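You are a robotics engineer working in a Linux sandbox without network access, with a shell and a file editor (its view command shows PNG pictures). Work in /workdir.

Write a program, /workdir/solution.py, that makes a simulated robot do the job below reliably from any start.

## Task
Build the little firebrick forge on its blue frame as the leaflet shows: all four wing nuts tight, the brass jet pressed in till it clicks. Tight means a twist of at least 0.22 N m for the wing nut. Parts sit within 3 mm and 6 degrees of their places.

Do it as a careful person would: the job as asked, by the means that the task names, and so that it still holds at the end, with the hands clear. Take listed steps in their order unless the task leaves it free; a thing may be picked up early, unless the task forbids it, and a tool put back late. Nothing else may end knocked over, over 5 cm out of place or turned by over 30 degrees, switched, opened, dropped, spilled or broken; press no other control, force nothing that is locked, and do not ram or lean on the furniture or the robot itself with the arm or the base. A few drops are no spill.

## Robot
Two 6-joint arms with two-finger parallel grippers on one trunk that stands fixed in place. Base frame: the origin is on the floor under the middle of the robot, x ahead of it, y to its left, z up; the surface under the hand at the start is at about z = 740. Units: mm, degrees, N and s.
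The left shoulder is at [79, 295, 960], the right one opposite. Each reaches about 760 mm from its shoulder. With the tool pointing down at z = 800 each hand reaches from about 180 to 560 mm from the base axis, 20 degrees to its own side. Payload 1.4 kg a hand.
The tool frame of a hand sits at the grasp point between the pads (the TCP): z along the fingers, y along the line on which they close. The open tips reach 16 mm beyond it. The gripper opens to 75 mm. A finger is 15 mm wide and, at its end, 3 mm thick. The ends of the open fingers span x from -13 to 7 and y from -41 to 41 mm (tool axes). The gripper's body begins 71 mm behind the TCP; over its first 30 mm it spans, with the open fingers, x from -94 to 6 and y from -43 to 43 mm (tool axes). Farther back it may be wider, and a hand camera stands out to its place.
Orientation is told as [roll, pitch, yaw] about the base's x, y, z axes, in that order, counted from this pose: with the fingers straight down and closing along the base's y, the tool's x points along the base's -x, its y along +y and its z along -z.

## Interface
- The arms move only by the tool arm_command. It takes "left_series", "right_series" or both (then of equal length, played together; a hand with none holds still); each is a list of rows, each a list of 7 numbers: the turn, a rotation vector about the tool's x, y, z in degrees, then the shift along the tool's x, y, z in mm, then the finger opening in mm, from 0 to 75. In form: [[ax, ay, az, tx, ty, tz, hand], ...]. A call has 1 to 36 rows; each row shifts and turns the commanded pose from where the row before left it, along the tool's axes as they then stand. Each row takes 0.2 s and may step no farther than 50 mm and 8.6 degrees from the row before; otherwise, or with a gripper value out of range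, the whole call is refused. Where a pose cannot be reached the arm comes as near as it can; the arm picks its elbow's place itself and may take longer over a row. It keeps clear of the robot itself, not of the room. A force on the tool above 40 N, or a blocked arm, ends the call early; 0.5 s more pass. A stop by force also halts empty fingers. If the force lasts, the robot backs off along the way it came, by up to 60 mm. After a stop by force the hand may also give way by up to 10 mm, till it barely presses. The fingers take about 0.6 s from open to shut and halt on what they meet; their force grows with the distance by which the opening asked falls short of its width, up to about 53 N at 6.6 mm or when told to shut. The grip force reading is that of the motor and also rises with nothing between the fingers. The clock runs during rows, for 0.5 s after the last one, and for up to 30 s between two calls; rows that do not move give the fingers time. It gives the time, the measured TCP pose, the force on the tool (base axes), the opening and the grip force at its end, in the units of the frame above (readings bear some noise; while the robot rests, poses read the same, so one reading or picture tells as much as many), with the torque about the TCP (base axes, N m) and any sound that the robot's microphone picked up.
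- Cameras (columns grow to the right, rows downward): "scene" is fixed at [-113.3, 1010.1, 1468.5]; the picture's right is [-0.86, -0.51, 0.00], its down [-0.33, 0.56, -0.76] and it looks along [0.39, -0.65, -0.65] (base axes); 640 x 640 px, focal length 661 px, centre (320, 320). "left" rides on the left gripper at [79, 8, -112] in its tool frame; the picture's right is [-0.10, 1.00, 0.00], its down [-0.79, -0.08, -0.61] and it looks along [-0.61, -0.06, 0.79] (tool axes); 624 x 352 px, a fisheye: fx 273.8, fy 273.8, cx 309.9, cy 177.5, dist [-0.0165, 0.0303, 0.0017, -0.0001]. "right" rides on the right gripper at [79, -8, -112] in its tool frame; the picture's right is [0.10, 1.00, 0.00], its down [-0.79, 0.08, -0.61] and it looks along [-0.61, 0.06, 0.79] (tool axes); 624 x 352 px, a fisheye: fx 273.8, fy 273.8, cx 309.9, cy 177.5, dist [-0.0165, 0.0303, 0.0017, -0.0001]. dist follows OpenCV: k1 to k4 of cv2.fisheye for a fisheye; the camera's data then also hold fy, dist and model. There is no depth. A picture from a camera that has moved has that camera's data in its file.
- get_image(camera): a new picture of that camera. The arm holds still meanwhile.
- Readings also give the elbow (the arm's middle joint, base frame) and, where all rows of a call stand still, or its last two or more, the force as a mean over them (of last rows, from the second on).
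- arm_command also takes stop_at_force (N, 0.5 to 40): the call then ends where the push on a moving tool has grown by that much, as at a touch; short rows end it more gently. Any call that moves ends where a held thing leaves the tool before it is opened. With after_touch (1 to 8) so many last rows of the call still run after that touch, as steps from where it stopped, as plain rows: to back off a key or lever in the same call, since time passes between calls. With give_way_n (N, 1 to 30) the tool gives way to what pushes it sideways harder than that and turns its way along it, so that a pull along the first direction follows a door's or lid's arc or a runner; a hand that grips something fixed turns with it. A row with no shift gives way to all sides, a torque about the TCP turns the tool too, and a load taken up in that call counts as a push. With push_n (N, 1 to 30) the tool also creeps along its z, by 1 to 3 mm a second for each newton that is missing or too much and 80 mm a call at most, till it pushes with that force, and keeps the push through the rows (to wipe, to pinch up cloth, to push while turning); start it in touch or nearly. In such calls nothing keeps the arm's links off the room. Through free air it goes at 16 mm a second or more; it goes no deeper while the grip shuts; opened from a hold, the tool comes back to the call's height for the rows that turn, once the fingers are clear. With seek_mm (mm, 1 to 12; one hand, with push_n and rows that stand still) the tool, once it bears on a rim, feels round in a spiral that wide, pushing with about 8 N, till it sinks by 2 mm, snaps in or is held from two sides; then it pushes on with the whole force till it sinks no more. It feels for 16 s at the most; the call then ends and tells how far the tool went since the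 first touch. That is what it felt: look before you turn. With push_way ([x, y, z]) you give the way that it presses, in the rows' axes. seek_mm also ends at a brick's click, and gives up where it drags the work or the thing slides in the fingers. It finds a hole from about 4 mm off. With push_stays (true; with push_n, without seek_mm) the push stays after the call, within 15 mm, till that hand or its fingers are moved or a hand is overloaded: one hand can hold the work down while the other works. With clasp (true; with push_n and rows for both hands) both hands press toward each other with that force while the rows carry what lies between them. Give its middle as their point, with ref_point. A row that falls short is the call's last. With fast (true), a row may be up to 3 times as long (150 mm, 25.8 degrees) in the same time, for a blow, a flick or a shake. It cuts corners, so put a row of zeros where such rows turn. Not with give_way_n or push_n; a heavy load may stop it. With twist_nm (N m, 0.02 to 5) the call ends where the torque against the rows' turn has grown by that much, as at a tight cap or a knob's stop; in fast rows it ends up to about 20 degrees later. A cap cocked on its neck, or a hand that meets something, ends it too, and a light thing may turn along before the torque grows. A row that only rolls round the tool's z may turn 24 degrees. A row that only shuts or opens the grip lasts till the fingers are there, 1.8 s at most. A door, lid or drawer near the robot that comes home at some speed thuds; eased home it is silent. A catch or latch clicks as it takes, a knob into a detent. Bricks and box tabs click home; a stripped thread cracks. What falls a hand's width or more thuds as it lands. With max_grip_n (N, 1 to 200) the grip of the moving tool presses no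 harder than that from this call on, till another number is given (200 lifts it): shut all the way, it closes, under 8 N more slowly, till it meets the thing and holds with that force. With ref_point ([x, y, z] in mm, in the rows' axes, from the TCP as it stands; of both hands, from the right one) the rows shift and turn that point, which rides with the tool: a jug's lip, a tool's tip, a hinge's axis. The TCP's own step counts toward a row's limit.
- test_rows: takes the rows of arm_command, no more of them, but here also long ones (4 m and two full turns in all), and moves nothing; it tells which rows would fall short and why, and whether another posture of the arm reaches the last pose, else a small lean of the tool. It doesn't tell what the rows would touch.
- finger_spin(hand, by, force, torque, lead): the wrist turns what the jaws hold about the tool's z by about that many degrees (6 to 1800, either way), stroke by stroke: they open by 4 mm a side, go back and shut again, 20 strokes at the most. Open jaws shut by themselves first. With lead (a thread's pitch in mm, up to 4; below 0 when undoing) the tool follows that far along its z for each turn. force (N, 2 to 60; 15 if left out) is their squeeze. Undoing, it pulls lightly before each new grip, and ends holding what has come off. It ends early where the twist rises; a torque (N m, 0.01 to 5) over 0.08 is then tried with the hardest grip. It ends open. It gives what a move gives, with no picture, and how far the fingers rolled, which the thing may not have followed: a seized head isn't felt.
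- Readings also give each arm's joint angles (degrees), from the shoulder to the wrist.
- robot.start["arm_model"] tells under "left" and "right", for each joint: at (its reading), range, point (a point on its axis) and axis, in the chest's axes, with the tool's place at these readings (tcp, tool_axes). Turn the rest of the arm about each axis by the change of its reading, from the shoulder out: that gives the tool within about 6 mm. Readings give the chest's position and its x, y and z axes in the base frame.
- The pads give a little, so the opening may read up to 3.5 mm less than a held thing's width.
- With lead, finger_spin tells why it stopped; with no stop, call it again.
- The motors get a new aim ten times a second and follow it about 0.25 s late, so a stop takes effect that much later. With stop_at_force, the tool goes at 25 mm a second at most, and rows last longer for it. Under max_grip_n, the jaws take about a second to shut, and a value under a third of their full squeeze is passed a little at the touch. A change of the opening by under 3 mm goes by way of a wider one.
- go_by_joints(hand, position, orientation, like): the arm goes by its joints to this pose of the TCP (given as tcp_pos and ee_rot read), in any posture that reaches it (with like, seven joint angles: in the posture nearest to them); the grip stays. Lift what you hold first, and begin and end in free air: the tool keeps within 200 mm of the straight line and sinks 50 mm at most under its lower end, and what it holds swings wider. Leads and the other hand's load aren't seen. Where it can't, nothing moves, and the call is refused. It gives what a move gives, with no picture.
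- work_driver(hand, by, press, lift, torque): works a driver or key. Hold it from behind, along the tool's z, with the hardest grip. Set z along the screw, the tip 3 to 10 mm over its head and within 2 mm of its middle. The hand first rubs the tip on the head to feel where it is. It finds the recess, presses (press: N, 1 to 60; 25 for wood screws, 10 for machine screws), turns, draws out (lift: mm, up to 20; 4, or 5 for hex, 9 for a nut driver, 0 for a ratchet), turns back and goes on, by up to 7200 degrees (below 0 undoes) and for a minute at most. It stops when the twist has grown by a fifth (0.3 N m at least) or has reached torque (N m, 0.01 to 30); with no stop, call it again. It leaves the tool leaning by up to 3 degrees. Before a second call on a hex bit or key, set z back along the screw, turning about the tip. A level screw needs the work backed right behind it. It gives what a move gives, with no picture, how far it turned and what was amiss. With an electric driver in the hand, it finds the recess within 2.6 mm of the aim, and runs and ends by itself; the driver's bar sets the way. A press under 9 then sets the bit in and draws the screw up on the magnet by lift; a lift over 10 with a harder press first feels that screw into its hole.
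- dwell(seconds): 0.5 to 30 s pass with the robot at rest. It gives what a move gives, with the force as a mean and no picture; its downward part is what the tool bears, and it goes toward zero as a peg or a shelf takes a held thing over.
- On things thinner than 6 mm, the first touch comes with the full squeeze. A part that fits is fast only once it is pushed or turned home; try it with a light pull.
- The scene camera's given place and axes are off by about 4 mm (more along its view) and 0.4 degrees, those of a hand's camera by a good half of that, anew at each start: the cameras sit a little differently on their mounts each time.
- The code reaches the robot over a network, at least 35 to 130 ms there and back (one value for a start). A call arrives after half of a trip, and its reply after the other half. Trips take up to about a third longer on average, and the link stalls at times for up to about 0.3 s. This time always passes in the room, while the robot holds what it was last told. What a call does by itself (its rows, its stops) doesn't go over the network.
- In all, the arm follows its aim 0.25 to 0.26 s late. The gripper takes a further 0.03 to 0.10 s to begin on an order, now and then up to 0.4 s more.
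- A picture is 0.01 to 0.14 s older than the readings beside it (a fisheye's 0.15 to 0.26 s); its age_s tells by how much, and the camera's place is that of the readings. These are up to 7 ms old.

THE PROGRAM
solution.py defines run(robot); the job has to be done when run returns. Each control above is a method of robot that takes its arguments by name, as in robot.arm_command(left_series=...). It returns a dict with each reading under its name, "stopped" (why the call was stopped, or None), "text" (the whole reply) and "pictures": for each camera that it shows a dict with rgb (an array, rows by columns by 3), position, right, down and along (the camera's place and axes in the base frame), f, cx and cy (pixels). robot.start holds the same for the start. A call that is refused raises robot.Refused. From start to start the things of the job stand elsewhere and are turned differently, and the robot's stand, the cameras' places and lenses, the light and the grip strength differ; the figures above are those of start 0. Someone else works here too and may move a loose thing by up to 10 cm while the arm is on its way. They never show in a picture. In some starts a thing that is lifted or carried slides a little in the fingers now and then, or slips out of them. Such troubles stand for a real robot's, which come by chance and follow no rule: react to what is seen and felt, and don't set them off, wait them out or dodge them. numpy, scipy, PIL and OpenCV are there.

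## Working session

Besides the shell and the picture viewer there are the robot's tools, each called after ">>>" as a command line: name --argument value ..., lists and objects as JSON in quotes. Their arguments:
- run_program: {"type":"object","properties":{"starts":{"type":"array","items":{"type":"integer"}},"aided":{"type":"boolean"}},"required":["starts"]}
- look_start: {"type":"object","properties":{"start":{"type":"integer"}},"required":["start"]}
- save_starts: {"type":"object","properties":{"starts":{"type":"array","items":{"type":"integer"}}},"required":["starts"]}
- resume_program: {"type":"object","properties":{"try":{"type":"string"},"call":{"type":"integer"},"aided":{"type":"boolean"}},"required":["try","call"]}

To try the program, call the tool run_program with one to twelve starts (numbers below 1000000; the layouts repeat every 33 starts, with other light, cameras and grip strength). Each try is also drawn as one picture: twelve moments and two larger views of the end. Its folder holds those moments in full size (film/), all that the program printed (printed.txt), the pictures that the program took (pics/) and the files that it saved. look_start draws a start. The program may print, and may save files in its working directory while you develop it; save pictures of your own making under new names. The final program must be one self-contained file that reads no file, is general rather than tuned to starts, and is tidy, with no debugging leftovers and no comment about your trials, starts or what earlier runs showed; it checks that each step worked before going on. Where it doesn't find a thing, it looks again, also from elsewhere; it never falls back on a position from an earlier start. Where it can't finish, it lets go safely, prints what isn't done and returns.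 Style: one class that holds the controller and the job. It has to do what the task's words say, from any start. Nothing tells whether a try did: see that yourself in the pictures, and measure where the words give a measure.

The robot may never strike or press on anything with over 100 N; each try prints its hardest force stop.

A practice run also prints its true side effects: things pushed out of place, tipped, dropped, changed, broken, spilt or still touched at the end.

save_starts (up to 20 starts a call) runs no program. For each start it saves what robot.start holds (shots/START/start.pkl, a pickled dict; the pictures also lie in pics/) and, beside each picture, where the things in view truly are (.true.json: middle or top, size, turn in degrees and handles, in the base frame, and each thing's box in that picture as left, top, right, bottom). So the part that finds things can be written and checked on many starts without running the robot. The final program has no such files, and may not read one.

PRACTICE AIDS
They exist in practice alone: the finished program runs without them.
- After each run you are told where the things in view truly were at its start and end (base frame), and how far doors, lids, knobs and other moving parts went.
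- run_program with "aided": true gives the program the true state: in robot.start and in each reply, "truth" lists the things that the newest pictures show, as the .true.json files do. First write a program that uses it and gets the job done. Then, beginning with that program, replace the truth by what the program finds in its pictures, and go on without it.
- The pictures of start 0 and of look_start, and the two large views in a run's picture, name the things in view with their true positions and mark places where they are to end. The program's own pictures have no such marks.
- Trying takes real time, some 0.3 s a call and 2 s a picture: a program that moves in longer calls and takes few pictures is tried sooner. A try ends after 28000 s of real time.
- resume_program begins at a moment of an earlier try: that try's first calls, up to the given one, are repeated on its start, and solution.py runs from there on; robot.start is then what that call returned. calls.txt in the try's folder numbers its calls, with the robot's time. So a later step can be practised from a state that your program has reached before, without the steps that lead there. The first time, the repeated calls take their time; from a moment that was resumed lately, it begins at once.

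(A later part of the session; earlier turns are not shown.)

```bash
cd /workdir && for r in runs/051_* runs/050_*; do echo == $r; awk '/CHECKPOINT held jet/{f=1} f&&/peck|heard|released|PUT/{print} /DONE jet/{f=0}' $r/log.txt | cut -c1-150 | tail -14; done 2>&1 | head -230
```

```text
== runs/051_start173
[1100 1971]   peck 9.80 [ 1.1 -2. ] -> [ 0.1 -1.   3.8] [0.7 2.1 0. ] [-0.1  0.2  0.6  0.  -0.2  0.2] ray [-0.8  0.6 -0.1]
[1102 1973]   peck -2 [ 1.1 -2. ] -> [-0.8  0.1  0.1] [ 0.6  0.9 -0. ] [-0.   1.4  1.   1.9 -0.3  0.4] ray [-0.8  0.6 -0.2]
[1104 1974]   peck -1 [-2.2  0.6] -> [-1.3 -0.5  0.3] [0.8 2.2 0. ] [-0.   2.   1.2  2.2 -0.5  0.4] ray [-0.8  0.6 -0.2]
[1109 1980] arm_command {'heard': 'snap', 'stops so far': '1, the hardest at 40 N'}
[1110 1980]   peck -1 [-3.3  2.4] -> [-5.7  3.7 -0.4] [-0.4 -0.1  0. ] [-0.2  2.4  1.9  3.3 -0.8  0.6] ray [-0.8  0.6 -0.2]
[1113 1985]   released 30.30
[1114 1985] PUT jet [-2.   3.6 -2.5] [ 1.7 -1.4 -0. ] 0.77
== runs/051_start177
[1125 1943]   peck 9.80 [0.3 0.2] -> [-3.4  0.7  4.5] [ 0.5  0.5 -0. ] [ 0.  -0.   0.2 -0.2 -0.2 -0.2] ray [-0.7  0.5 -0.5]
[1126 1944] arm_command {'heard': 'snap'}
[1127 1944]   peck -2 [0.3 0.2] -> [-1.6  3.1 -1.4] [ 0.5  0.5 -0. ] [ 0.1  1.8  0.5  1.1 -0.4 -0.2] ray [-0.7  0.5 -0.5]
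[1130 1949]   released 30.50
[1131 1949] PUT jet [ 2.  -2.2  0.5] [ 0.3  2.1 -0. ] 0.74
== runs/051_start178
[1008 1828]   peck 9.80 [-0.2 -1.2] -> [-0.7  2.1  3.3] [0.8 0.7 0. ] [ 0.1 -0.3  0.2  0.2  0.  -0. ] ray [-0.7  0.5 -0.5]
[1009 1830] arm_command {'heard': 'snap'}
[1010 1830]   peck -2 [-0.2 -1.2] -> [-2.   1.8 -1. ] [ 0.2  0.1 -0. ] [ 0.2  1.7  0.6  0.9 -0.4 -0.1] ray [-0.7  0.5 -0.5]
[1013 1834]   released 30.60
[1014 1834] PUT jet [-0.9  0.6 -0.8] [ 0.6  1.1 -0. ] 0.84
== runs/051_start180
[1219 2018]   peck 9.80 [-0.  -1.4] -> [-1.2  0.5  6.1] [-0.5  0.2 -0. ] [-0.2 -0.2  0.1  0.1  0.3  0.2] ray [ 0.4  0.7 -0.6]
[1220 2020] arm_command {'heard': 'snap'}
[1221 2020]   peck -2 [-0.  -1.4] -> [ 1.9 -0.2 -0.7] [ 0.3 -0.1  0. ] [-0.2  0.4  1.1  0.2  0.1  0.1] ray [ 0.4  0.7 -0.6]
[1224 2024]   released 30.60
[1225 2024] PUT jet [ 0.8  1.3 -0.8] [2.3 0.2 0. ] 0.83
== runs/051_start182
[1102 1896]   peck 9.80 [-1.   0.4] -> [ 1.7 -1.6  7.1] [-0.  -0.5 -0. ] [ 0.2 -0.1  0.1  0.2 -0.3 -0. ] ray [-0.6 -0.6 -0.6]
[1103 1898] arm_command {'heard': 'snap'}
[1104 1898]   peck -2 [-1.   0.4] -> [-0.  -1.6 -0.8] [-0.3  0.1  0. ] [ 0.1  0.5  0.9  0.3 -0.4  0.1] ray [-0.6 -0.6 -0.6]
[1107 1903]   released 30.80
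[1108 1903] PUT jet [-0.3 -2.1 -0. ] [-2.3  1.4  0. ] 0.77
== runs/051_start183
[1002 1821]   peck 9.80 [1.7 0.6] -> [-0.  -0.6  2.9] [ 0.8 -1.   0. ] [-0.   0.6  0.3  0.1  0.   0. ] ray [ 0.6  0.8 -0.1]
[1003 1823] arm_command {'heard': 'snap'}
[1004 1823]   peck -2 [1.7 0.6] -> [ 2.5 -0.2 -0.3] [ 0.5 -1.8 -0. ] [-0.2  1.7  0.9  1.5  0.2 -0.2] ray [ 0.6  0.8 -0.1]
[1007 1828]   released 30.50
[1008 1828] PUT jet [-0.3 -0.8 -0.7] [-0.5 -0.   0. ] 0.81
== runs/051_start186
[1206 2096]   peck 9.80 [2.4 2.5] -> [0.5 0.4 5.2] [-0.8  0.7 -0. ] [-0.1 -0.4  0.4 -0.5  0.1  0.2] ray [ 0.4  0.7 -0.6]
[1207 2098] arm_command {'heard': 'snap'}
[1208 2098]   peck -2 [2.4 2.5] -> [ 1.5 -0.7 -0.5] [ 0.2 -0.1  0. ] [-0.1  0.2  1.1 -0.1  0.1  0.2] ray [ 0.5  0.7 -0.6]
[1211 2102]   released 30.80
[1212 2102] PUT jet [ 0.9  0.1 -0.3] [ 1.6  0.  -0. ] 0.81
== runs/051_start187
[1277 2164]   peck 9.80 [ 1.3 -1.9] -> [ 0.6 -1.6  4.7] [-0.3  0.4 -0. ] [ 0.1 -0.1 -0.3  0.4  0.   0.1] ray [ 0.6  0.6 -0.6]
[1278 2166] arm_command {'heard': 'snap'}
[1279 2166]   peck -2 [ 1.3 -1.9] -> [ 1.2 -0.3 -0.7] [ 0.4  0.2 -0. ] [ 0.   0.6  0.9  0.2 -0.3  0.2] ray [ 0.6  0.6 -0.6]
[1282 2170]   released 30.80
[1283 2170] PUT jet [-0.1  0.7 -0.3] [ 0.7 -0.5 -0. ] 0.79
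== runs/051_start188
[1180 1999]   peck 9.80 [0.5 0.7] -> [-3.1  0.5 11.8] [-0.3 -0.3 -0. ] [ 0.1  0.4  0.4  0.2  0.1 -0.1] ray [ 0.5 -0.7 -0.6]
[1182 2002]   peck 9.80 [1.9 1. ] -> [-0.8  1.2 11.8] [-0.4 -0.2  0. ] [ 0.1  0.4  0.3  0.2  0.2 -0.1] ray [ 0.5 -0.7 -0.6]
[1184 2004]   peck 9.80 [ 2.9 -0.9] -> [ 1.2 -1.3  4.9] [0.3 0.5 0. ] [-0.1 -0.2 -0.1  0.3  0.3  0. ] ray [ 0.4 -0.7 -0.6]
[1186 2006]   peck -2 [ 2.9 -0.9] -> [ 2.  -2.8 -1.3] [-0.4 -0.3  0. ] [-0.1  0.4  0.8  0.6  0.5 -0. ] ray [ 0.5 -0.7 -0.6]
[1188 2008]   peck -1 [1.7 0.9] -> [ 3.2 -2.  -2.4] [-0.5 -0.1  0. ] [ 0.   1.1  1.1  1.7  0.7 -0.1] ray [ 0.5 -0.7 -0.6]
[1194 2013]   peck -1 [-0.4 -0.3] -> [ 1.7 -2.7 -2.4] [-0.2 -1.3  0. ] [-0.2  1.5  1.5  1.8  0.7  0. ] ray [ 0.5 -0.7 -0.6]
[1200 2019]   peck -1 [ 1.5 -0.1] -> [ 2.1 -2.9 -2.6] [ 0.3 -1.  -0. ] [ 0.2  3.   2.3  2.1  0.3 -0.2] ray [ 0.4 -0.7 -0.6]
[1212 2032] arm_command {'heard': 'pop, thud'}
[1280 2199]   peck 9.80 [ 2.2 -0.5] -> [-2.   2.1  1.8] [0.9 0.7 0. ] [-0.1  0.4  0.1  0.1  0.1 -0. ] ray [ 0.8 -0.6 -0.1]
[1282 2201]   peck -2 [ 2.2 -0.5] -> [ -4.4   4.2 -18.5] [2.  1.5 0. ] [ 0.1  0.2  0.3  0.  -0.4 -0.2] ray [ 0.8 -0.6 -0.1]
[1284 2204]   peck 9.80 [ 2.8 -1.3] -> [-1.8  2.2  1.2] [ 1.   0.7 -0. ] [-0.2  0.5 -0.1  0.   0.2  0. ] ray [ 0.8 -0.6 -0.1]
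[1286 2206]   peck -1 [ 2.2 -0.5] -> [ -7.2   7.9 -25.8] [2.9 2.4 0. ] [ 0.   0.5  0.1  0.2 -0.3 -0.3] ray [ 0.8 -0.6 -0.2]
[1288 2208] arm_command {'heard': 'thud'}
== runs/051_start189
[1139 1983]   peck 9.80 [ 1. -1.] -> [-2.7 -0.3  4.6] [0.7 0.3 0. ] [ 0.1 -0.2  0.4 -0.1 -0.1 -0. ] ray [-0.7  0.5 -0.5]
[1140 1985] arm_command {'heard': 'snap'}
[1141 1985]   peck -2 [ 1. -1.] -> [-2.3  1.3 -0.7] [0.3 0.3 0. ] [ 0.2  1.6  0.9  0.7 -0.3 -0.2] ray [-0.7  0.5 -0.5]
[1144 1989]   released 30.70
[1145 1989] PUT jet [-0.9 -0.3 -0.5] [-0.6  1.3 -0. ] 0.75
== runs/051_start200
[1014 1827]   peck 9.80 [-2.  -0.2] -> [-0.7 -0.5  1.1] [ 0.4  0.7 -0. ] [ 0.1 -0.1 -0.6  0.6 -0.1 -0. ] ray [-0.7  0.5 -0.5]
[1015 1829] arm_command {'heard': 'snap'}
[1016 1829]   peck -1 [-0.8 -0.3] -> [-0.6  1.1 -0.5] [0.4 0.8 0. ] [ 0.1  2.2  1.3  1.1 -0.5  0. ] ray [-0.7  0.5 -0.5]
[1019 1834]   released 30.60
[1020 1834] PUT jet [-0.7  0.9 -1.1] [ 0.9  0.6 -0. ] 0.79
== runs/051_start202
[1290 2122]   peck 9.80 [1.2 0.9] -> [-0.9  1.2  8.3] [0.5 0.2 0. ] [ 0.  -0.2  0.4 -0.  -0.1 -0. ] ray [ 0.6  0.6 -0.6]
[1291 2124] arm_command {'heard': 'snap'}
[1292 2124]   peck -2 [1.2 0.9] -> [-0.3  0.8 -0.8] [ 0.1 -0.1  0. ] [ 0.1  0.6  1.5 -0.2 -0.3  0. ] ray [ 0.6  0.6 -0.6]
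[1295 2129]   released 30.70
[1296 2129] PUT jet [ 0.7  1.5 -0.8] [ 0.8 -0.9  0. ] 0.76
== runs/050_start191
== runs/050_start195
[1075 1942]   peck 9.80 [ 0.8 -0.5] -> [-0.6 -2.4  6.1] [-0.6  0.2  0. ] [-0.1 -0.2  0.5 -0.   0.2  0.2] ray [ 0.7  0.5 -0.6]
[1076 1944] arm_command {'heard': 'snap'}
[1077 1944]   peck -2 [ 0.8 -0.5] -> [ 1.4 -0.5 -0.3] [ 1.3 -1.3 -0. ] [-0.1  0.4  1.2  0.3  0.3  0.2] ray [ 0.7  0.5 -0.5]
[1080 1949]   released 30.80
[1081 1949] PUT jet [ 0.7 -0.2  0.2] [ 1.4 -2.  -0. ] 0.82
== runs/050_start196
[1136 2058]   peck 9.80 [ 0.7 -1.6] -> [ 0.8  2.  12.5] [ 1.   0.7 -0. ] [ 0.2  0.9  0.5  1.2 -0.1  0. ] ray [-0.8  0.6 -0.1]
[1138 2061]   peck 9.80 [-0.2 -2.4] -> [ 0.7  0.5 12.7] [ 0.6  0.6 -0. ] [ 0.2  1.   0.7  0.8 -0.3 -0.1] ray [-0.8  0.6 -0.1]
[1140 2064]   peck 9.80 [-0.2 -3.5] -> [-0.9  0.2 12.7] [ 1.   0.7 -0. ] [ 0.3  0.8  0.6  1.3 -0.3 -0.3] ray [-0.8  0.6 -0.1]
[1142 2066]   peck 9.80 [ 0.6 -2.9] -> [ 1.7 -1.2 11.2] [0.7 0.5 0. ] [ 0.1  0.7  0.5  1.3 -0.1 -0.1] ray [-0.8  0.6 -0.1]
[1144 2069]   peck 9.80 [-1.5 -2.2] -> [ 0.2  0.7 12.7] [ 0.4  0.3 -0. ] [ 0.2  1.   0.7  0.5 -0.4 -0.1] ray [-0.8  0.6 -0.1]
[1146 2072]   peck 9.80 [-0.2 -3.5] -> [ 2.8 -1.1  3.6] [ 0.6 -0.1  0. ] [ 0.   0.7  0.3 -0.1  0.1 -0.2] ray [-0.8  0.6 -0.1]
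[1148 2073]   peck -2 [-0.2 -3.5] -> [-1.8  2.   0.5] [ 3.5  2.8 -0. ] [ 0.1  1.7  1.3  1.   0.1 -0.4] ray [-0.8  0.6 -0.1]
[1150 2076]   peck -1 [-0.5 -0.3] -> [-3.5  2.5 -0.4] [ 2.1  2.2 -0. ] [-0.1  2.2  1.2  2.5  0.  -0.3] ray [-0.8  0.6 -0.2]
[1155 2081] arm_command {'heard': 'snap'}
[1156 2081]   peck -1 [-0.7  1. ] -> [-4.1  5.5 -0.3] [1.5 0.1 0. ] [-0.2  2.5  1.2  4.6 -0.3  0.1] ray [-0.8  0.6 -0.2]
[1159 2086]   released 30.60
[1160 2086] PUT jet [-2.6  0.8 -1.6] [-1.1  0.5  0. ] 0.79
== runs/050_start198
[1169 2172]   peck 9.80 [0.1 1.8] -> [-0.9 -1.   6.4] [-0.8 -0.3 -0. ] [ 0.1 -0.3  0.3 -0.  -0.1 -0.2] ray [-0.5  0.7 -0.5]
[1171 2174]   peck -2 [0.1 1.8] -> [-3.1  0.6  0.5] [ 0.2  0.8 -0. ] [ 0.1  0.4  1.   0.5 -0.3  0.1] ray [-0.5  0.7 -0.5]
[1172 2175] arm_command {'heard': 'snap'}
[1173 2175]   peck -1 [1.6 2.1] -> [-2.8  1.2 -0.9] [0.2 0.6 0. ] [ 0.   1.6  1.1  1.4 -0.5  0.5] ray [-0.5  0.7 -0.5]
[1176 2180]   released 30.40
[1177 2180] PUT jet [-0.6  0.4 -0.6] [0.9 1.4 0. ] 0.87
== runs/050_start203
[1150 2063]   peck 9.80 [0.2 1.5] -> [ 2.1  1.5 14. ] [-1.1 -1.5  0. ] [-0.1  0.6  0.6  0.8  0.  -0. ] ray [ 0.7 -0.5 -0.5]
[1152 2065]   peck 9.80 [-1.6  0.9] -> [-1.4  2.9  4. ] [ 1.1 -0.1 -0. ] [-0.1 -0.2  0.2 -0.1  0.1  0.3] ray [ 0.7 -0.5 -0.5]
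[1153 2067] arm_command {'heard': 'snap'}
[1154 2067]   peck -2 [-1.6  0.9] -> [-1.3  1.3  0.4] [ 0.3 -0.9  0. ] [ 0.   0.9  1.2  0.1 -0.7  0.6] ray [ 0.7 -0.5 -0.5]
[1157 2071]   released 30.40
[1158 2071] PUT jet [ 0.2  1.2 -0.1] [ 0.6 -1.9  0. ] 0.80
== runs/050_start205
```

```bash
cd /workdir && CROP=200,60,440,330 python dev/ov.py 051_start188 2 4 -1178 -1184 -1186 -1188 -1194 -1200 -1211 1211
```

```text
(no output)
```

View /workdir/tmp/m.png

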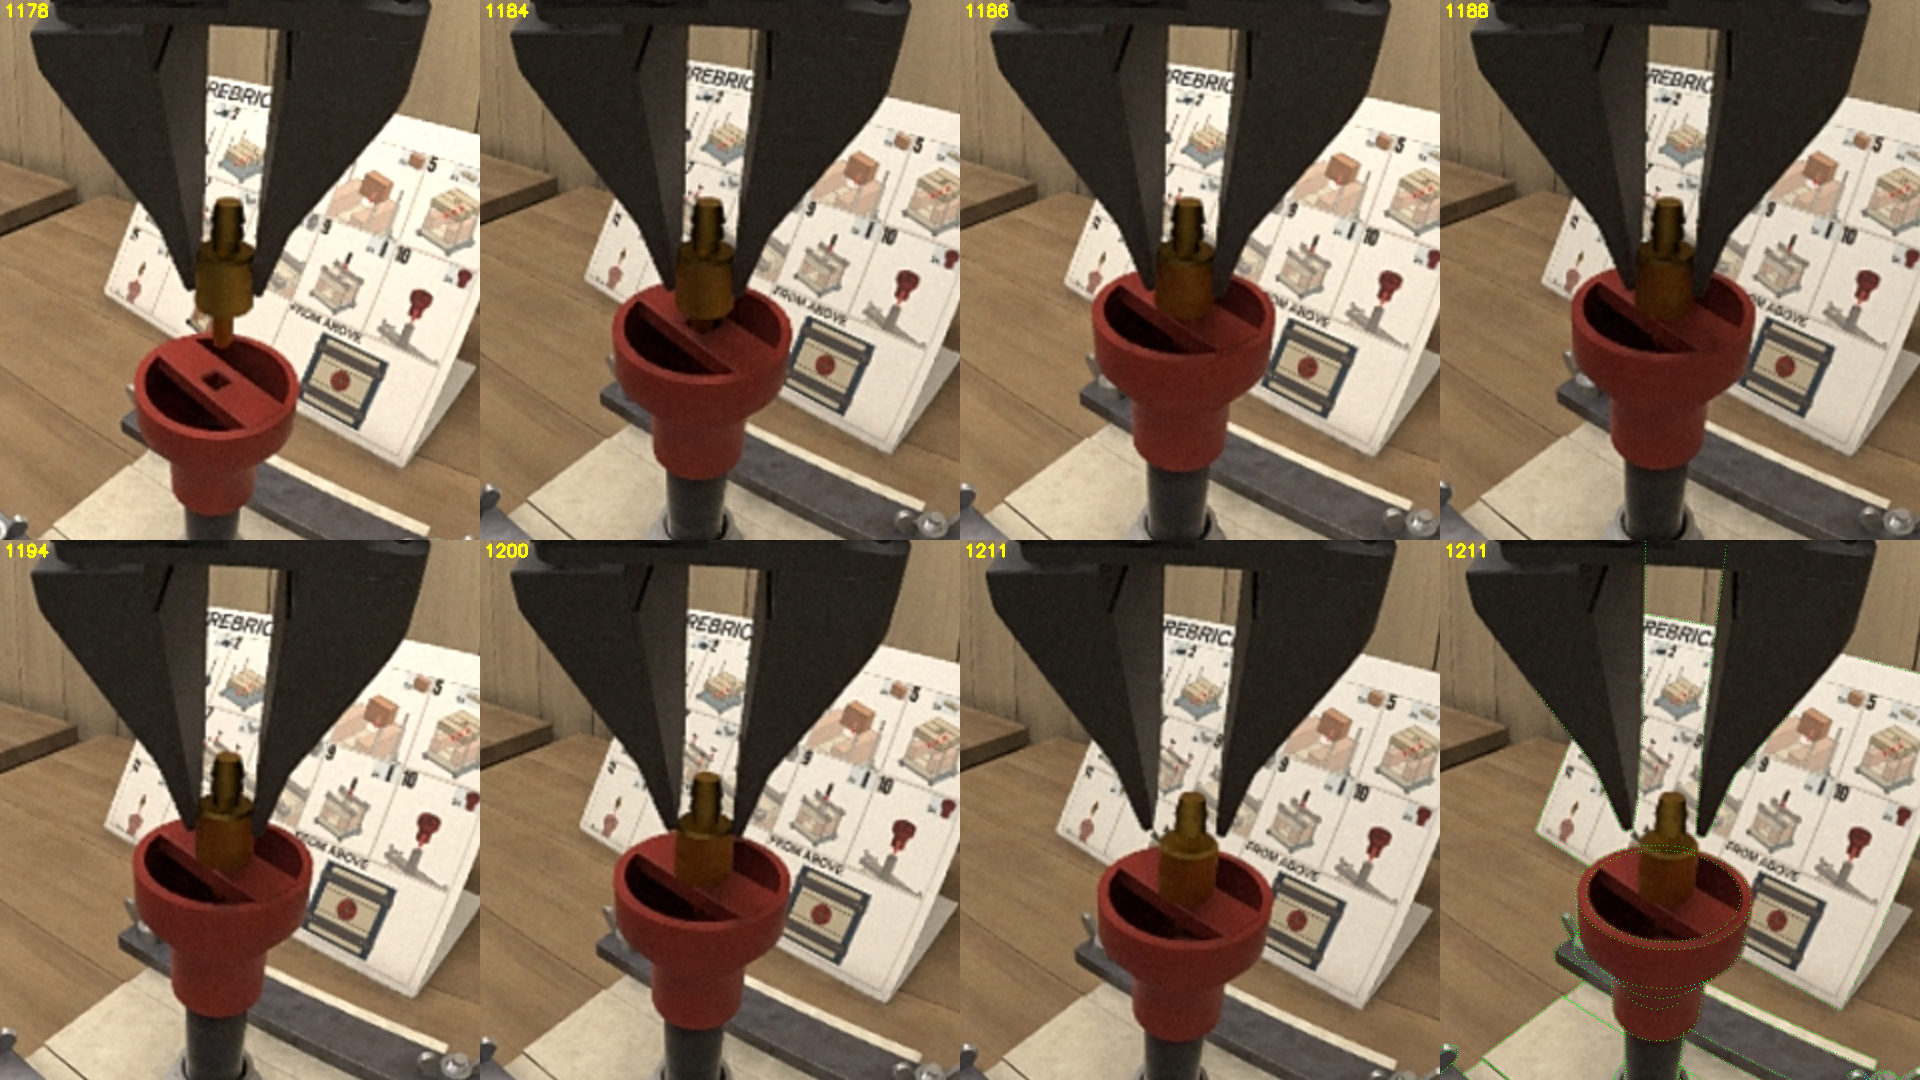

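```bash
cd /workdir && grep -h "heard" runs/*/log.txt | sed -E 's/^\[[0-9]+ [0-9]+\] //' | sed -E "s/, 'stops so far.*//" | sort | uniq -c | sort -rn | head -30; grep -h "get_image {" runs/*/log.txt | head -3; grep -l "pop" runs/*/log.txt; sed -n 1,60p src/c_parts.py
```

```text
     28 arm_command {'heard': 'snap'}
     21 arm_command {'heard': 'thud'}
      2 arm_command {'heard': 'snap'
      2 arm_command {'heard': 'pop'}
      1 go_by_joints {'heard': 'thud, thud, thud'}
      1 f 3 0 0 [ 415.     5.  1023.6] ['heard: snap'] bell [ 417.6    8.5 1001.6] [-1.3  0.6] jet [ 2.1  1.9 -1. ] [ 0.6 -0.8] [949.0]
      1 arm_command {'heard': 'thud, thud, thud'}
      1 arm_command {'heard': 'thud, thud'}
      1 arm_command {'heard': 'pop, thud'}
runs/035_start9/log.txt
runs/051_start188/log.txt


# ---------------------------------------------------------------- the parts

# A tone is brightness, redness and blueness: logarithms, taken against the table's wood.
# A colour is how common it is, how much it scatters, and its tones from shade to full light.
COLOURS = {
    'wood': (4, 1, [(-1, .02, 0), (0, 0, 0), (.3, -.01, 0)]),
    'pale': (1, 1, [(-.4, -.07, .06), (.1, -.09, .09), (.9, -.16, .18), (.6, -.19, .25)]),
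    'orange': (1, 1.1, [(-.7, .19, -.07), (-.3, .15, 0), (.3, .07, .07), (.75, .03, .11)]),
    'blue': (1, 2, [(-1.2, -.4, .45), (-.2, -.42, .48), (.3, -.42, .48)]),
    'grey': (1, 1.1, [(-.8, -.06, .13), (-.1, -.13, .24), (.3, -.17, .29), (.9, -.19, .3)]),
    'red': (1, 3, [(-1.8, .68, 0), (0, .56, .15)]),
    'brass': (1, 2.2, [(-1, .22, -.75), (-.45, .12, -.6), (0, .05, -.42), (.7, -.06, -.35)]),
    'teak': (2, 1, [(-.6, .11, -.1), (-.1, .07, -.04), (.2, .06, -.04)]),
    'black': (1, 1.5, [(-2, 0, .1), (-1.2, .02, .08), (-.75, -.08, .2)]),
}
TABLE_Z, TABLE_DEPTH, TABLE_LENGTH = 740., 710., 1310.
PLATE_TOP, BAR_TOP, STUD_TOP = 20., 151., 164.
STUDS = [(x, y) for y in (55., -55.) for x in (82., -82.)]
WING = [(7, 0), (17.9, 12), (18.7, 14.6), (17.4, 17.1), (14.7, 17.8), (12.4, 16.5), (5.8, 9)]
WING_CUTS = np.array([(0, 5, 7), (9, 5.8, 15.2), (13, 9.3, 18.3), (17.1, 13.3, 17.4)])

# period: the turn after which a shape looks the same; heights: where its colour is looked for.
SHAPES = {
    'frame': shape(('blue', block((-95.2, 95.2), (-90.1, 90.1), (15.6, PLATE_TOP))
                    + block((76, 78.7), (-85.6, 85.6), (PLATE_TOP, 26.5))
                    + block((-78.7, -76), (-85.6, 85.6), (PLATE_TOP, 26.5))
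                    + block((-77.5, 77.5), (84.2, 86.6), (PLATE_TOP, 38.8))),
                   ('grey', [lathe((3.9, PLATE_TOP), (3.9, STUD_TOP), x=x, y=y)[0]
                             for x, y in STUDS]),
                   spacing=2., period=360, heights=(18, 35), weight=19),
    'leaflet': shape(('pale', block((-2.6, 154), (-211, 211), (0, 266.8), ((151.1, 154), (-211, 211)))),
                     outline=[[(0, -211.3, 4.7), (151, -211.3, 266.8), (151, 211.3, 266.8),
                               (0, 211.3, 4.7), (0, -211.3, 4.7)]], spacing=4., period=360),
    'flat': shape(('pale', cuboid(150.2, 55.3, 32)),
                  spacing=1.5, period=180, heights=(10, 30), weight=1.6),
    'bored': shape(('pale', cuboid(150.2, 55.4, 32)), marks=[circle(15.3, 32)],
                   spacing=1.5, period=180, heights=(10, 30), weight=1.5),
    'long': shape(('orange', cuboid(165, 38, 57)),
                  spacing=1.5, period=180, heights=(8, 54), weight=2.1),
    'short': shape(('orange', cuboid(70, 38, 56)),
                   spacing=1.5, period=180, heights=(8, 53), weight=.9),
    'bar': shape(('grey', cuboid(194.6, 24.7, 10)), marks=[circle(5, 10, 82), circle(5, 10, -82)],
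                 spacing=1.5, period=180, heights=(7,), weight=3.6),
    'bell': shape(('red', lathe((14.8, 0), (14.8, 21), (24.9, 36), (24.9, 50.2))),
                  marks=[circle(21.9, 50.2)], period=0, heights=(10, 46), weight=.5),
    'nozzle': shape(('grey', lathe((12.2, 0), (14.5, 2.5), (14.5, 23.6), (21, 23.6), (21, 27.7),
                                   (15.1, 27.7), (15.1, 46))),
                    outline=[circle(12.2, 0), circle(21, 23.6), circle(21, 27.7),
                             circle(15.1, 27.7), circle(15.1, 46), circle(11.6, 46)],
                    period=0, heights=(10, 26, 43), weight=1.),
    'pipe': shape(('black', lathe((10.5, 0), (10.5, 85))), marks=[circle(7.7, 85)],
                  period=0, heights=(8, 42, 77), weight=1.),
    'rest': shape(('teak', cuboid(110, 49.6, 12) + lathe((9, 12), (9, 28), x=-30)
                   + lathe((9, 12), (9, 28), x=30)), period=180, heights=(10,)),
    'jet': shape(('brass', lathe((1.2, 0), (3, 3.8), (3, 12.8), (6.9, 12.8), (7.4, 13.6),
                                 (7.4, 29.6), (6.9, 30.4), (3.6, 30.4), (4.3, 34.4), (4.3, 38.8),
                                 (3.4, 43.8))),
                 outline=[circle(1.2, 0), circle(6.9, 12.8), circle(6.9, 30.4), circle(3.6, 30.4),
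```

```bash
cd /workdir && sed -n 60,220p src/c_parts.py; cat src/e_filter.py
```

```text
                 outline=[circle(1.2, 0), circle(6.9, 12.8), circle(6.9, 30.4), circle(3.6, 30.4),
                          circle(3.4, 43.8)],
                 spacing=.7, period=0, heights=(6, 21, 38), weight=.3),
    'nut': shape(('grey', lathe((7.1, 0), (7.1, 9.1)) + [
        block(s * a[1:], (-1.6, 1.6), (a[0], b[0]), top=(s * b[1:], (-1.6, 1.6)))[0]
        for s in (1, -1) for a, b in zip(WING_CUTS, WING_CUTS[1:])]),
        outline=[circle(7.1, 0), circle(7.1, 9.1), circle(4.1, 9.1)]
        + [[(s * x, y, z) for x, z in WING] for s in (1, -1) for y in (1.6, -1.6)],
        spacing=.7, period=180, heights=(7.5, 14.5), weight=.15),
}
COUNTS = {kind: {'flat': 5, 'long': 2, 'bar': 2, 'nut': 4}.get(kind, 1) for kind in SHAPES}


def place(kind, x, y, z, depth, *entry, gap=0., turns=()):
    """A place in the frame's axes. A part comes in by the corners of entry, the last one first,
    and goes depth deep between guides, onto a stud or into a socket. A brick is set down gap
    beside its place, to leave room for a finger, and is then pushed home. Slack is how far off
    the part may seem, along and across, when it is let go."""
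    slack = (1.2 + bool(depth), 2.8 if gap else 1.3) if kind in BRICKS else (4.5, 4.5)
    return Record(kind=kind, pose=shift(x, y, z) @ turn('z', 90 * (kind == 'long')), depth=depth,
                  entry=np.array(entry or [(0, 0, depth + 18)]), gap=gap, slack=np.array(slack),
                  turns=turns, done=False)


def places(far):
    """The places in the leaflet's order; far is the side of the frame that is away from the robot."""
    return [place('flat', 0, 55, 20, 7, (0, -4, 13), (0, -42, 15)),
            place('flat', 0, 0, 20, 7, (0, -3, 14), (0, -3, 42), gap=-11),
            place('flat', 0, -55.5, 20, 7, (0, -3, 14), (0, -13, 42), gap=-11),
            place('long', 56.4, 0, 52, 0, (0, 0, 7), (-16, 0, 16)),
            place('long', -56.4, 0, 52, 0, (0, 0, 7), (16, 0, 16), (20, 0, 66)),
            place('short', 0, 63.5, 52, 57),
            place('flat', 0, 55.5 * far, 109, 0, (0, 0, 9), (0, -41 * far, 14)),
            place('bored', 0, 0, 109, 0, (0, 0, 9), (0, 0, 42), gap=-14 * far),
            place('flat', 0, -55.5 * far, 109, 0, (0, 0, 9), (0, -27 * far, 14), gap=-14 * far),
            place('bar', 0, 55 * far, 141, 23), place('bar', 0, -55 * far, 141, 23),
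            *[place('nut', x, y, 157.5, 5.9, turns=NUT_TURNS[x < 0]) for x, y in STUDS],
            place('nozzle', 0, 0, 117.3, 23.7), place('pipe', 0, 0, 143, 20),
            place('bell', 0, 0, 210, 18), place('jet', 0, 0, 247.3, 12.8)]


BRICKS = ('flat', 'bored', 'long', 'short')
SNUG, TIGHT = .32, .5     # N m, with a margin for the joints' friction
# A bar that is clamped at one end only tips up, so its first nut is just started, and the two are
# tightened together. Each turn: which nut, counted from the last, the most steps, and the torque.
NUT_TURNS = [[(-1, 72, SNUG)], [(-1, 999, SNUG), (-2, 999, TIGHT), (-1, 999, TIGHT)]]
RESTS_ON = {'nozzle': 'bored', 'pipe': 'nozzle', 'bell': 'pipe', 'jet': 'bell'}
FORGE = shape(('blue', cuboid(200, 180, 170) + lathe((25, 170), (25, 290))), spacing=3.)
SITE = shape(('blue', cuboid(200, 180, 170) + block((-78, 78), (-122, -90), (27, 100))), spacing=3.)

# Sections of a finger in the tool's axes: z, far x, near x, inner y, outer y.
FINGER = np.array([(-64, -94, 8, 2.8, 26), (-53, -94, 8, 2.8, 26), (-35.3, -54, 7.3, 2.8, 16.8),
                   (-12.3, -30.3, 6.8, .7, 7.7), (.7, -18, 6.5, -.1, 5.5), (16.5, -4.9, 6.2, 0, 2.9)])


def finger(side):
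    cuts = FINGER * (1, 1, 1, side, side)
    solids = [block(a[1:3], a[3:], (a[0], b[0]), top=(b[1:3], b[3:]))[0]
              for a, b in zip(cuts, cuts[1:])]
    z, far, near, inner, outer = cuts[2:].T
    return shape(('black', solids), outline=[[*zip(far, inner, z), (near[-1], 0, z[-1]),
                                              *np.c_[near, outer, z][::-1]]])


FINGERS = {side: finger(side) for side in (1, -1)}
PALM = shape(('black', block((-96, 12), (-45, 45), (-90, -62)) + lathe((30, -200), (30, -90), x=-44)),
             spacing=3.)
CAMERA_ARM = shape(('black', block((-16, 72), (-12, 12), (-127, -117))
                    + block((72, 97), (-19, 19), (-133, -109))), spacing=3.)
ARM_LINKS = [shape(('black', solids), spacing=10.) for solids in (
    lathe((45, -90), (45, 300)),
    block((-45, 280), (-40, 40), (-35, 100)),
    block((-35, 95), (-40, 40), (-110, 35)))]
CAMERA = {'left': motion([79.3, 7.6, -111.3, *np.radians([-28.44, -31.38, 91.78])]),
          'right': motion([79.3, -7.6, -111.3, *np.radians([-30.56, -27.72, 81.11])])}
# The trunk, with the margin that the robot keeps off it.
TRUNK = shape(('black', block((-110, 176), (-464, 464), (770, 859)) + lathe((70, 848), (90, 1500), x=-20)
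               + [lathe((42, 848), (60, 1020), x=60, y=y)[0] for y in (300, -300)]), spacing=30.)
SLAB = shape(('wood', block((-2e3, 2e3), (-2e3, 2e3), (-2e3, 0))), spacing=1e3)

FINGERTIP = np.array([.6, 0, 16.5])


def holds(width, rise, heights, tilts, alongs=(0,), every=180, deepest=99.):
    """Ways to hold a part: where the fingertips are on it, and how the hand leans."""
    height, tilt, along = np.array(list(itertools.product(heights, tilts, alongs)), float).T
    poses = (shift(along + np.minimum(.135 * (tilt - 15), deepest), 0,
                   height + 5.6 * np.abs(np.sin(tilt * DEG)))
             @ turn('y', -tilt) @ DOWN @ shift(*-FINGERTIP))
    return Record(width=width, least=width - 5, most=width + 4, wide=min(3.3 * width, 75),
                  rise=rise, way=course(rise * EZ), stance=np.eye(4), goals=[np.eye(4)],
                  poses=poses, tilts=tilt, headings=turn('z', np.arange(0, 360, every)),
                  merits=-((tilt - 15) / 22) ** 2 - (along / 25) ** 2 - (height - heights[0]) / 4)


def resting(kind, pose):
    """The pose of a part that is turned like this and rests on the origin."""
    form = SHAPES[kind]
    pose = shift(*-apply(pose, form.centre)) @ pose
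    return shift(z=-apply(pose, np.vstack([form.hull, form.edges[:, :3]]))[:, 2].min()) @ pose


def tipped(kind, axis, angle):
    return resting(kind, turn(axis, angle) @ turn('z', 90 * (kind == 'nut')))


def fallen(kind, axis, angle, goals, width, height, alongs=(0,)):
    """Ways to hold a part that lies tipped by an angle. Let go at one of the goal angles, it falls
    upright or nearer to it."""
    hold = holds(width, 34, (height,), range(-33, 55, 7), alongs)
    hold.stance, hold.least, hold.most, hold.wide = tipped(kind, axis, angle), 5, 72, min(4 * width, 75)
    hold.goals = [tipped(kind, axis, goal) for goal in (*goals, angle)]
    spot = shift(np.mean(alongs))
    hold.poses = np.vstack([inverse(hold.stance) @ spot @ T @ inverse(spot) @ hold.poses
                            for T in hold.headings])
    hold.merits, hold.headings = np.tile(hold.merits / 3, 2), hold.headings[:1]
    return hold


def alike(kind, target):
    """All poses of a part that do as well as the target pose; on a stud, a nut may stand any way."""
    on_stud = kind == 'nut' and target[2, 3] > TABLE_Z + BAR_TOP
    return target @ HOLDS['stud' if on_stud else kind].headings


BRICK_TILTS, BRICK_SPOTS = range(-26, 65, 9), (-64, -48, -36, -24, -12, 0, 16, 32)
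ROUND_TILTS = (-27, -18, -9, 0, 10, 20, 28, 36, 44, 52, 60, 68)
HOLDS = {
    'flat': holds(55, 30, (16, 22.5), BRICK_TILTS, BRICK_SPOTS),
    'bored': holds(55, 30, (16,), BRICK_TILTS, BRICK_SPOTS),
    'long': holds(38, 34, (35, 43), BRICK_TILTS, BRICK_SPOTS),
    'short': holds(38, 32, (36, 42), BRICK_TILTS, (-22, -11, 0, 12)),
    'bar': holds(24.7, 26, (3.2,), range(-24, 41, 8), (0, -14, -28)),
    'nut': holds(14, 32, (2.8,), (-26, -18, -11, -4, 4, 14, 22, 30, 38, 45, 50, 53.5)),
    'wings': holds(50, 28, (4.5,), (6, 14, 22, 30, 40), every=7.5),
    'push': holds(0, 34, (-12,), BRICK_TILTS, (5, -22, 28)),
    'stud': holds(8, 46, (132,), ROUND_TILTS, every=20),
    'nozzle': holds(30, 32, (33.5,), ROUND_TILTS, every=20),
    'pipe': holds(21, 46, (55,), ROUND_TILTS, every=20),
    'bell': holds(49.8, 34, (33,), ROUND_TILTS, every=20),
    'jet': holds(15, 44, (20,), (*ROUND_TILTS, 76), every=20, deepest=2.9),
}
FALLEN = {
    'flat': [fallen('flat', 'x', 90, (22, 40), 32, 38, (-40, -20, 0, 20, 40))],
    'bored': [fallen('bored', 'x', 90, (22, 40), 32, 38, (-30, 30))],
    'long': [fallen('long', 'x', 90, (21, 26), 57, 24, (-40, -20, 0, 20, 40))],
    'short': [fallen('short', 'x', 90, (21, 26), 56, 24), fallen('short', 'y', 90, (0, 25), 38, 45)],
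    'nut': [fallen('nut', 'y', 90, (15, 30), 37, 1.7, (6,)),
            fallen('nut', 'y', 123, (43, 65), 37, 1.7, (5,))],
    'nozzle': [fallen('nozzle', 'y', 73, (0, 12), 42, 13, (2,)),
               fallen('nozzle', 'y', 108, (12, 20, 60), 42, 13, (2,)),
               fallen('nozzle', 'y', 180, (95, 108), 42, 13)],
    'pipe': [fallen('pipe', 'y', 90, (0,), 21, 3, (10, 25))],
    'bell': [fallen('bell', 'y', 74, (0, 10), 49.8, 17, (17,)),
             fallen('bell', 'y', 180, (95, 115), 29.6, 34)],
    'jet': [fallen('jet', 'y', -90, (), 15, 1.9)],
}


def all_holds(kind):
    return [HOLDS['stud' if kind == 'frame' else kind], *FALLEN.get(kind, ())]


# ---------------------------------------------------------------- the robot and its job

# An arm's errors: joint offsets, joint give under load, shift and lean of its foot, shift and
# turn of its camera, and the joints' play at the moment.
OFFSET, GIVE, FOOT, MOUNT, PLAY = (slice(6 * k, 6 * k + 6) for k in range(5))
USUAL_ERRORS = np.r_[0, .5, 0, 0, 0, 0, 0, .04, .03, .48, .97, .9,
                     0, 0, 2, .1 * DEG, -.95 * DEG, 0, np.zeros(12)]
ERROR_SPREAD = np.r_[.45, .45, .55, 2.4, 1.3, 3, 0, .02, .04, .1, .15, .2,
                     3, 3, 3, .15 * DEG, .35 * DEG, 0, 1.6, 1.6, 2.5, [.25 * DEG] * 3,
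                     .1, .05, .05, .06, .08, .08]
ERROR_CAUSES = np.diag(ERROR_SPREAD)
ERROR_CAUSES[[12, 13], [3, 4]] = ERROR_SPREAD[3:5] * (4.2, -1.5)
TRAIL = np.array([.55, 0, 0, .05, .22, .2])     # share of a joint's lag that its link adds


def spread(across, up, tilt, yaw):
    """Covariance of a pose, from its spreads in mm and degrees."""
    return np.diag(np.square([across, across, up, tilt * DEG, tilt * DEG, yaw * DEG]))


PICTURE_NOISE = spread(.08, .08, .04, .04)
SHOVE, NUDGE, WOBBLE = spread(3, .05, .03, 3), spread(1, .02, .01, 1), spread(.6, .1, 1, 1)
SLIP = np.diag(np.square([4, .3, 4, 2 * DEG, 8 * DEG, 2 * DEG]))

# Where the left and the right hand look from: bearing, reach, tilt and roll.
SURVEY = [((0, 215, 0, 0), (0, 215, 0, 0)), ((-50, 250, 0, 0), (-4, 330, 4, -70)),
          ((-38, 410, 11, -20), (-4, 440, 15, -50)), ((-12, 440, 15, 50), (8, 440, 15, 45)),
          ((25, 410, 11, 20), (40, 410, 11, 20)), ((50, 260, 0, 0), (50, 250, 0, 0)),
          ((8, 330, 4, 80), (14, 330, 4, -85))]


class Setback(Exception):
    """A step did not work out."""


class ForgeBuilder:
    """Controls both arms, keeps track of all parts and builds the forge."""

    def __init__(self, robot):
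        self.robot = robot
        self.things, self.views, self.built, self.clicked = [], [], {}, False
        self.surveyed, self.places, self.reviewed, self.hints = False, [], False, {}
        self.dice, self.whim = np.random.default_rng(0), 0.
        self.table = Record(front=300., right=-450., back=850., left=550.)
        kinds = [kind for kind in COUNTS for _ in range(COUNTS[kind])]
        self.kit = [Record(kind=kind, slots=60 + 6 * k + np.arange(6)) for k, kind in enumerate(kinds)]
        self.covariance = np.pad(np.kron(np.eye(2), ERROR_CAUSES @ ERROR_CAUSES.T), (0, 6 * len(kinds)))
        self.arms = []
        for k, hand in enumerate(HANDS):
            points = robot.start['arm_model'][hand]['point']
            base = np.round(robot.start['chest position']) + (*points[0][:2], points[1][2])
            self.arms.append(Record(
                kind='arm', hand=hand, side=1 - 2 * k, base=base, errors=USUAL_ERRORS.copy(),
                slots=np.arange(30) + 30 * k, held=None, q=None, wood=None, burden=0.))
        for arm in self.arms:
            arm.aim = self.read_pose(robot.start, arm)
            arm.grip = min(robot.start[arm.hand + '_opening'], 75)
        self.take_readings(robot.start)

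    # ------------------------------------------------------------ the filter

    @staticmethod
    def read_pose(reply, arm):
        roll, pitch, yaw = reply[arm.hand + '_ee_rot']
        return (shift(*reply[arm.hand + '_tcp_pos'])
                @ turn('z', yaw) @ turn('y', pitch) @ turn('x', roll) @ DOWN)

    def take_readings(self, reply):
        self.reply = reply
        for arm in self.arms:
            s = arm.side
            q = np.delete(reply[arm.hand + '_joint angles'], 2) * (-s, 1, 1, 1, s, s)
            q[4] -= 90 * s
            weights = np.repeat([.03 / .12, .03 / (.06 * DEG)], 3)
            J = jacobian(arm.base, q) * weights[:, None]
            rest = step_between(forward(arm.base, q), self.read_pose(reply, arm)) * weights
            q += np.linalg.solve(J.T @ J + np.eye(6), J.T @ rest)
            if arm.q is not None:
                self.forget_play(arm, np.abs(q - arm.q))
            arm.q, arm.opening = q, reply[arm.hand + '_opening']
            arm.lag = backward(arm.base, arm.aim)[0] - q
            self.refresh(arm)

    def forget_play(self, arm, travel):
        """The farther a joint has moved, the less is known of its play."""
        kept, slots = np.exp(-travel / .3), arm.slots[PLAY]
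        arm.errors[PLAY] *= kept
        self.covariance[slots] *= kept[:, None]
        self.covariance[:, slots] *= kept
        self.covariance[slots, slots] += (1 - kept ** 2) * ERROR_SPREAD[PLAY] ** 2

    @staticmethod
    def load_torques(arm, q):
        centre, weight = FINGERTIP, arm.burden
        if arm.held:
            form = SHAPES[arm.held.kind]
            centre, weight = apply(arm.held.pose, form.centre), form.weight + arm.burden
        return joint_torques(arm.base, q, apply(forward(arm.base, q), centre), -weight * EZ)

    def strain(self, arm):
        """How far the joints trail their command because of friction or of a touch."""
        return arm.lag + self.load_torques(arm, arm.q) / STIFFNESS

    @staticmethod
    def foot(arm):
        return shift(*arm.base) @ motion(arm.errors[FOOT]) @ shift(*-arm.base)

    def refresh(self, arm):
        """Works out where the tool truly is, and how that depends on the arm's errors."""
        load, strain = self.load_torques(arm, arm.q), self.strain(arm)
        touch = (np.clip(strain, -1.5 * FRICTION, 1.5 * FRICTION) - strain) * STIFFNESS
        torques = own_weight_torques(arm.base, arm.q) + load + touch
        q = (arm.q + arm.errors[OFFSET] + arm.errors[GIVE] * torques + arm.errors[PLAY]
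             - TRAIL * np.clip(strain, -FRICTION, FRICTION))
        arm.tool = self.foot(arm) @ forward(arm.base, q)
        J = jacobian(arm.base, q)
        arm.gain = np.hstack([J, J * torques, adjoint(inverse(arm.tool) @ shift(*arm.base)),
                              np.zeros((6, 6)), J])

    def where(self, body):
        """The pose of a thing, or of an arm's tool, in the base frame."""
        if body.kind == 'arm':
            return body.tool
        return self.where(body.parent) @ body.pose if body.parent else body.pose

    def gain(self, body):
        """How a body moves, in its own axes, with each number of the filter."""
        G = np.zeros((6, len(self.covariance)))
        if body is None:
            return G
        G[:, body.slots] = body.gain if body.kind == 'arm' else np.eye(6)
        if body.kind != 'arm':
            G += adjoint(inverse(body.pose)) @ self.gain(body.parent)
        return G

    def camera(self, arm):
        mount = CAMERA[arm.hand] @ motion(arm.errors[MOUNT])
        G = adjoint(inverse(mount)) @ self.gain(arm)
        G[:, arm.slots[MOUNT]] = np.eye(6)
        return arm.tool @ mount, G

    def learn(self, G, information, pull, noise=PICTURE_NOISE):
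        """Takes in a measurement of the motion G x state, given in information form."""
        shared = self.covariance @ G.T
        damping = np.linalg.inv(np.eye(6) + information @ (G @ shared + noise))
        change = shared @ damping @ pull
        self.covariance -= shared @ damping @ information @ shared.T
        self.covariance = (self.covariance + self.covariance.T) / 2
        for arm in self.arms:
            arm.errors += change[arm.slots]
            arm.tool = arm.tool @ motion(arm.gain @ change[arm.slots])
        for thing in self.things:
            thing.pose = thing.pose @ motion(change[thing.slots])

    def add_thing(self, kind, pose, doubt):
        thing = next(thing for thing in self.kit if thing.kind == kind and thing not in self.things)
        thing.fit = None
        self.things.append(thing)
        self.put(thing, pose, doubt)
        return thing

    def put(self, thing, pose, doubt, parent=None):
        """Forgets where a thing was and takes it to be at this pose on its parent."""
        thing.pose, thing.parent, thing.misses = pose, parent, 0
        thing.doubt, thing.freedom = np.zeros((6, 6)), np.ones(6)
        self.covariance[thing.slots] = self.covariance[:, thing.slots] = 0
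        self.unsettle(thing, doubt)

    def unsettle(self, thing, doubt):
        """Adds doubt about a thing: in the tool's axes if it is held, else in the base's."""
        level = shift(*SHAPES[thing.kind].centre)
        level[:3, :3] = self.where(thing)[:3, :3].T
        A = adjoint(inverse(thing.pose) @ shift(z=10) if thing.parent in self.arms else level)
        A = np.diag(thing.freedom) @ A
        self.covariance[np.ix_(thing.slots, thing.slots)] += A @ doubt @ A.T

    def attach(self, thing, parent):
        """From now on the thing moves with the parent: an arm, another thing or None."""
        pose = inverse(self.where(parent)) @ self.where(thing) if parent else self.where(thing)
        G = self.gain(thing) - adjoint(inverse(pose)) @ self.gain(parent)
        self.covariance[thing.slots] = G @ self.covariance
        self.covariance[:, thing.slots] = self.covariance @ G.T
        thing.pose, thing.parent = pose, parent

    # ------------------------------------------------------------ seeing

    def other(self, arm):
        return self.arms[arm is self.arms[0]]

    @staticmethod
    def hand_bodies(tool, opening):
        return [(PALM, tool)] + [(FINGERS[s], tool @ shift(y=s * opening / 2)) for s in FINGERS]

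    def arm_bodies(self, arm):
        """The shapes that an arm is made of, each with its pose."""
        return (self.hand_bodies(arm.tool, arm.opening) + [(CAMERA_ARM, arm.tool)]
                + list(zip(ARM_LINKS, link_poses(arm.base, arm.q)[1:4])))

    def make_view(self, arm, picture):
        """A picture together with the robot's state and the colours as against the table's."""
        camera = self.camera(arm)[0]
        view = Record(arm=arm, rgb=np.ascontiguousarray(picture['rgb']), lens=make_lens(picture),
                      reply=self.reply, aims=[a.aim for a in self.arms])
        self.place_view(view)
        pixels = np.mgrid[:view.lens.size[0]:8, :view.lens.size[1]:8].reshape(2, -1).T
        pixels = pixels[in_picture(view.lens, pixels)]
        ways = rays(view.lens, pixels)
        spots = ways * ((TABLE_Z - camera[2, 3]) / np.minimum(ways @ camera[2, :3], -.01))[:, None]
        bare = (self.table_margin(apply(camera, spots)) > 0) & ~hidden(spots, self.blockers(view))
        logs = np.log(view.rgb + np.float32(6))
        tones = cv2.blur(logs, (3, 3))[pixels[bare, 1], pixels[bare, 0]]
        if len(tones) > 40 or arm.wood is None:
            warmth = tones[:, 0] - tones[:, 2]
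            wood = np.median(tones[warmth >= np.percentile(warmth, 60)], 0)
            for _ in range(3):
                likeness = np.exp(-.5 * norm((tones - wood) @ TONE_AXES / (.25, .04, .06)) ** 2)
                wood = np.average(tones, 0, likeness + 1e-9)
            arm.wood = wood if arm.wood is None else (arm.wood + wood) / 2
        cells = ((logs - np.float32(arm.wood)) @ TONE_AXES - TONE_LOW) / TONE_STEP
        view.tones = (np.rint(cells).clip(0, TONE_CELLS - 1)
                      @ np.float32([TONE_CELLS ** 2, TONE_CELLS, 1])).astype(np.uint16)
        return view

    def place_view(self, view):
        arm = view.arm
        view.camera = self.camera(arm)[0]
        view.robot = ([(*body, 1.) for body in self.hand_bodies(arm.tool, arm.opening)]
                      + [(*body, 5.) for body in self.arm_bodies(self.other(arm))]
                      + [(TRUNK, np.eye(4), -13.)])

    def table_margin(self, points):
        """How far the points lie inside the table's edges."""
        x, y, table = points[..., 0], points[..., 1], self.table
        return np.min([x - table.front, table.back - x, y - table.right, table.left - y], 0)

    def blockers(self, view, *but):
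        """All that can hide something in this view, in the camera's axes."""
        bodies = view.robot + [(SHAPES[t.kind], self.where(t), -.8)
                               for t in self.things if t not in but]
        back = inverse(view.camera)
        return [(form, back @ T, grow) for form, T, grow in bodies]

    def sight_fingers(self, view):
        """Learns from the own fingers how the camera sits on the hand."""
        arm = view.arm
        for side, form in FINGERS.items():
            camera, G = self.camera(arm)
            finger_pose = shift(y=side * arm.opening / 2)
            M = inverse(camera) @ arm.tool @ finger_pose
            G = adjoint(inverse(finger_pose)) @ self.gain(arm) - adjoint(inverse(M)) @ G
            fit = fit_edges(view, form, M, G @ self.covariance @ G.T + 9 * PICTURE_NOISE, [])
            if fit and fit.met > .5:
                self.learn(G, fit.information, fit.pull, 9 * PICTURE_NOISE)

    def sight(self, view, thing, doubt=0 * SHOVE, enough=.45):
        """Fits a thing in a view and learns from it. Gives the fit, or None if out of sight."""
        self.place_view(view)
        form, M = SHAPES[thing.kind], inverse(view.camera) @ self.where(thing)
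        middle, held = apply(M, form.centre), thing.parent in self.arms
        if norm(middle) > 18 * form.radius or middle[2] < -form.radius:
            return None
        G = self.gain(thing) - adjoint(inverse(M)) @ self.camera(view.arm)[1]
        size_doubt = (7 / form.radius) ** 2 if held else .4 / form.radius
        ray = np.r_[inverse(M)[:3, 3] - form.centre, 0, 0, 0] * size_doubt
        before, noise = self.covariance.copy(), PICTURE_NOISE + np.outer(ray, ray)
        self.unsettle(thing, doubt)
        fit = fit_edges(view, form, M, G @ self.covariance @ G.T + noise, self.blockers(view, thing))
        if fit:
            fit.good &= fit.met > enough
        if fit and fit.good and (not held or fit.shown > .4):
            self.learn(G, fit.information, fit.pull, noise)
        else:
            self.covariance = before
        return fit
```

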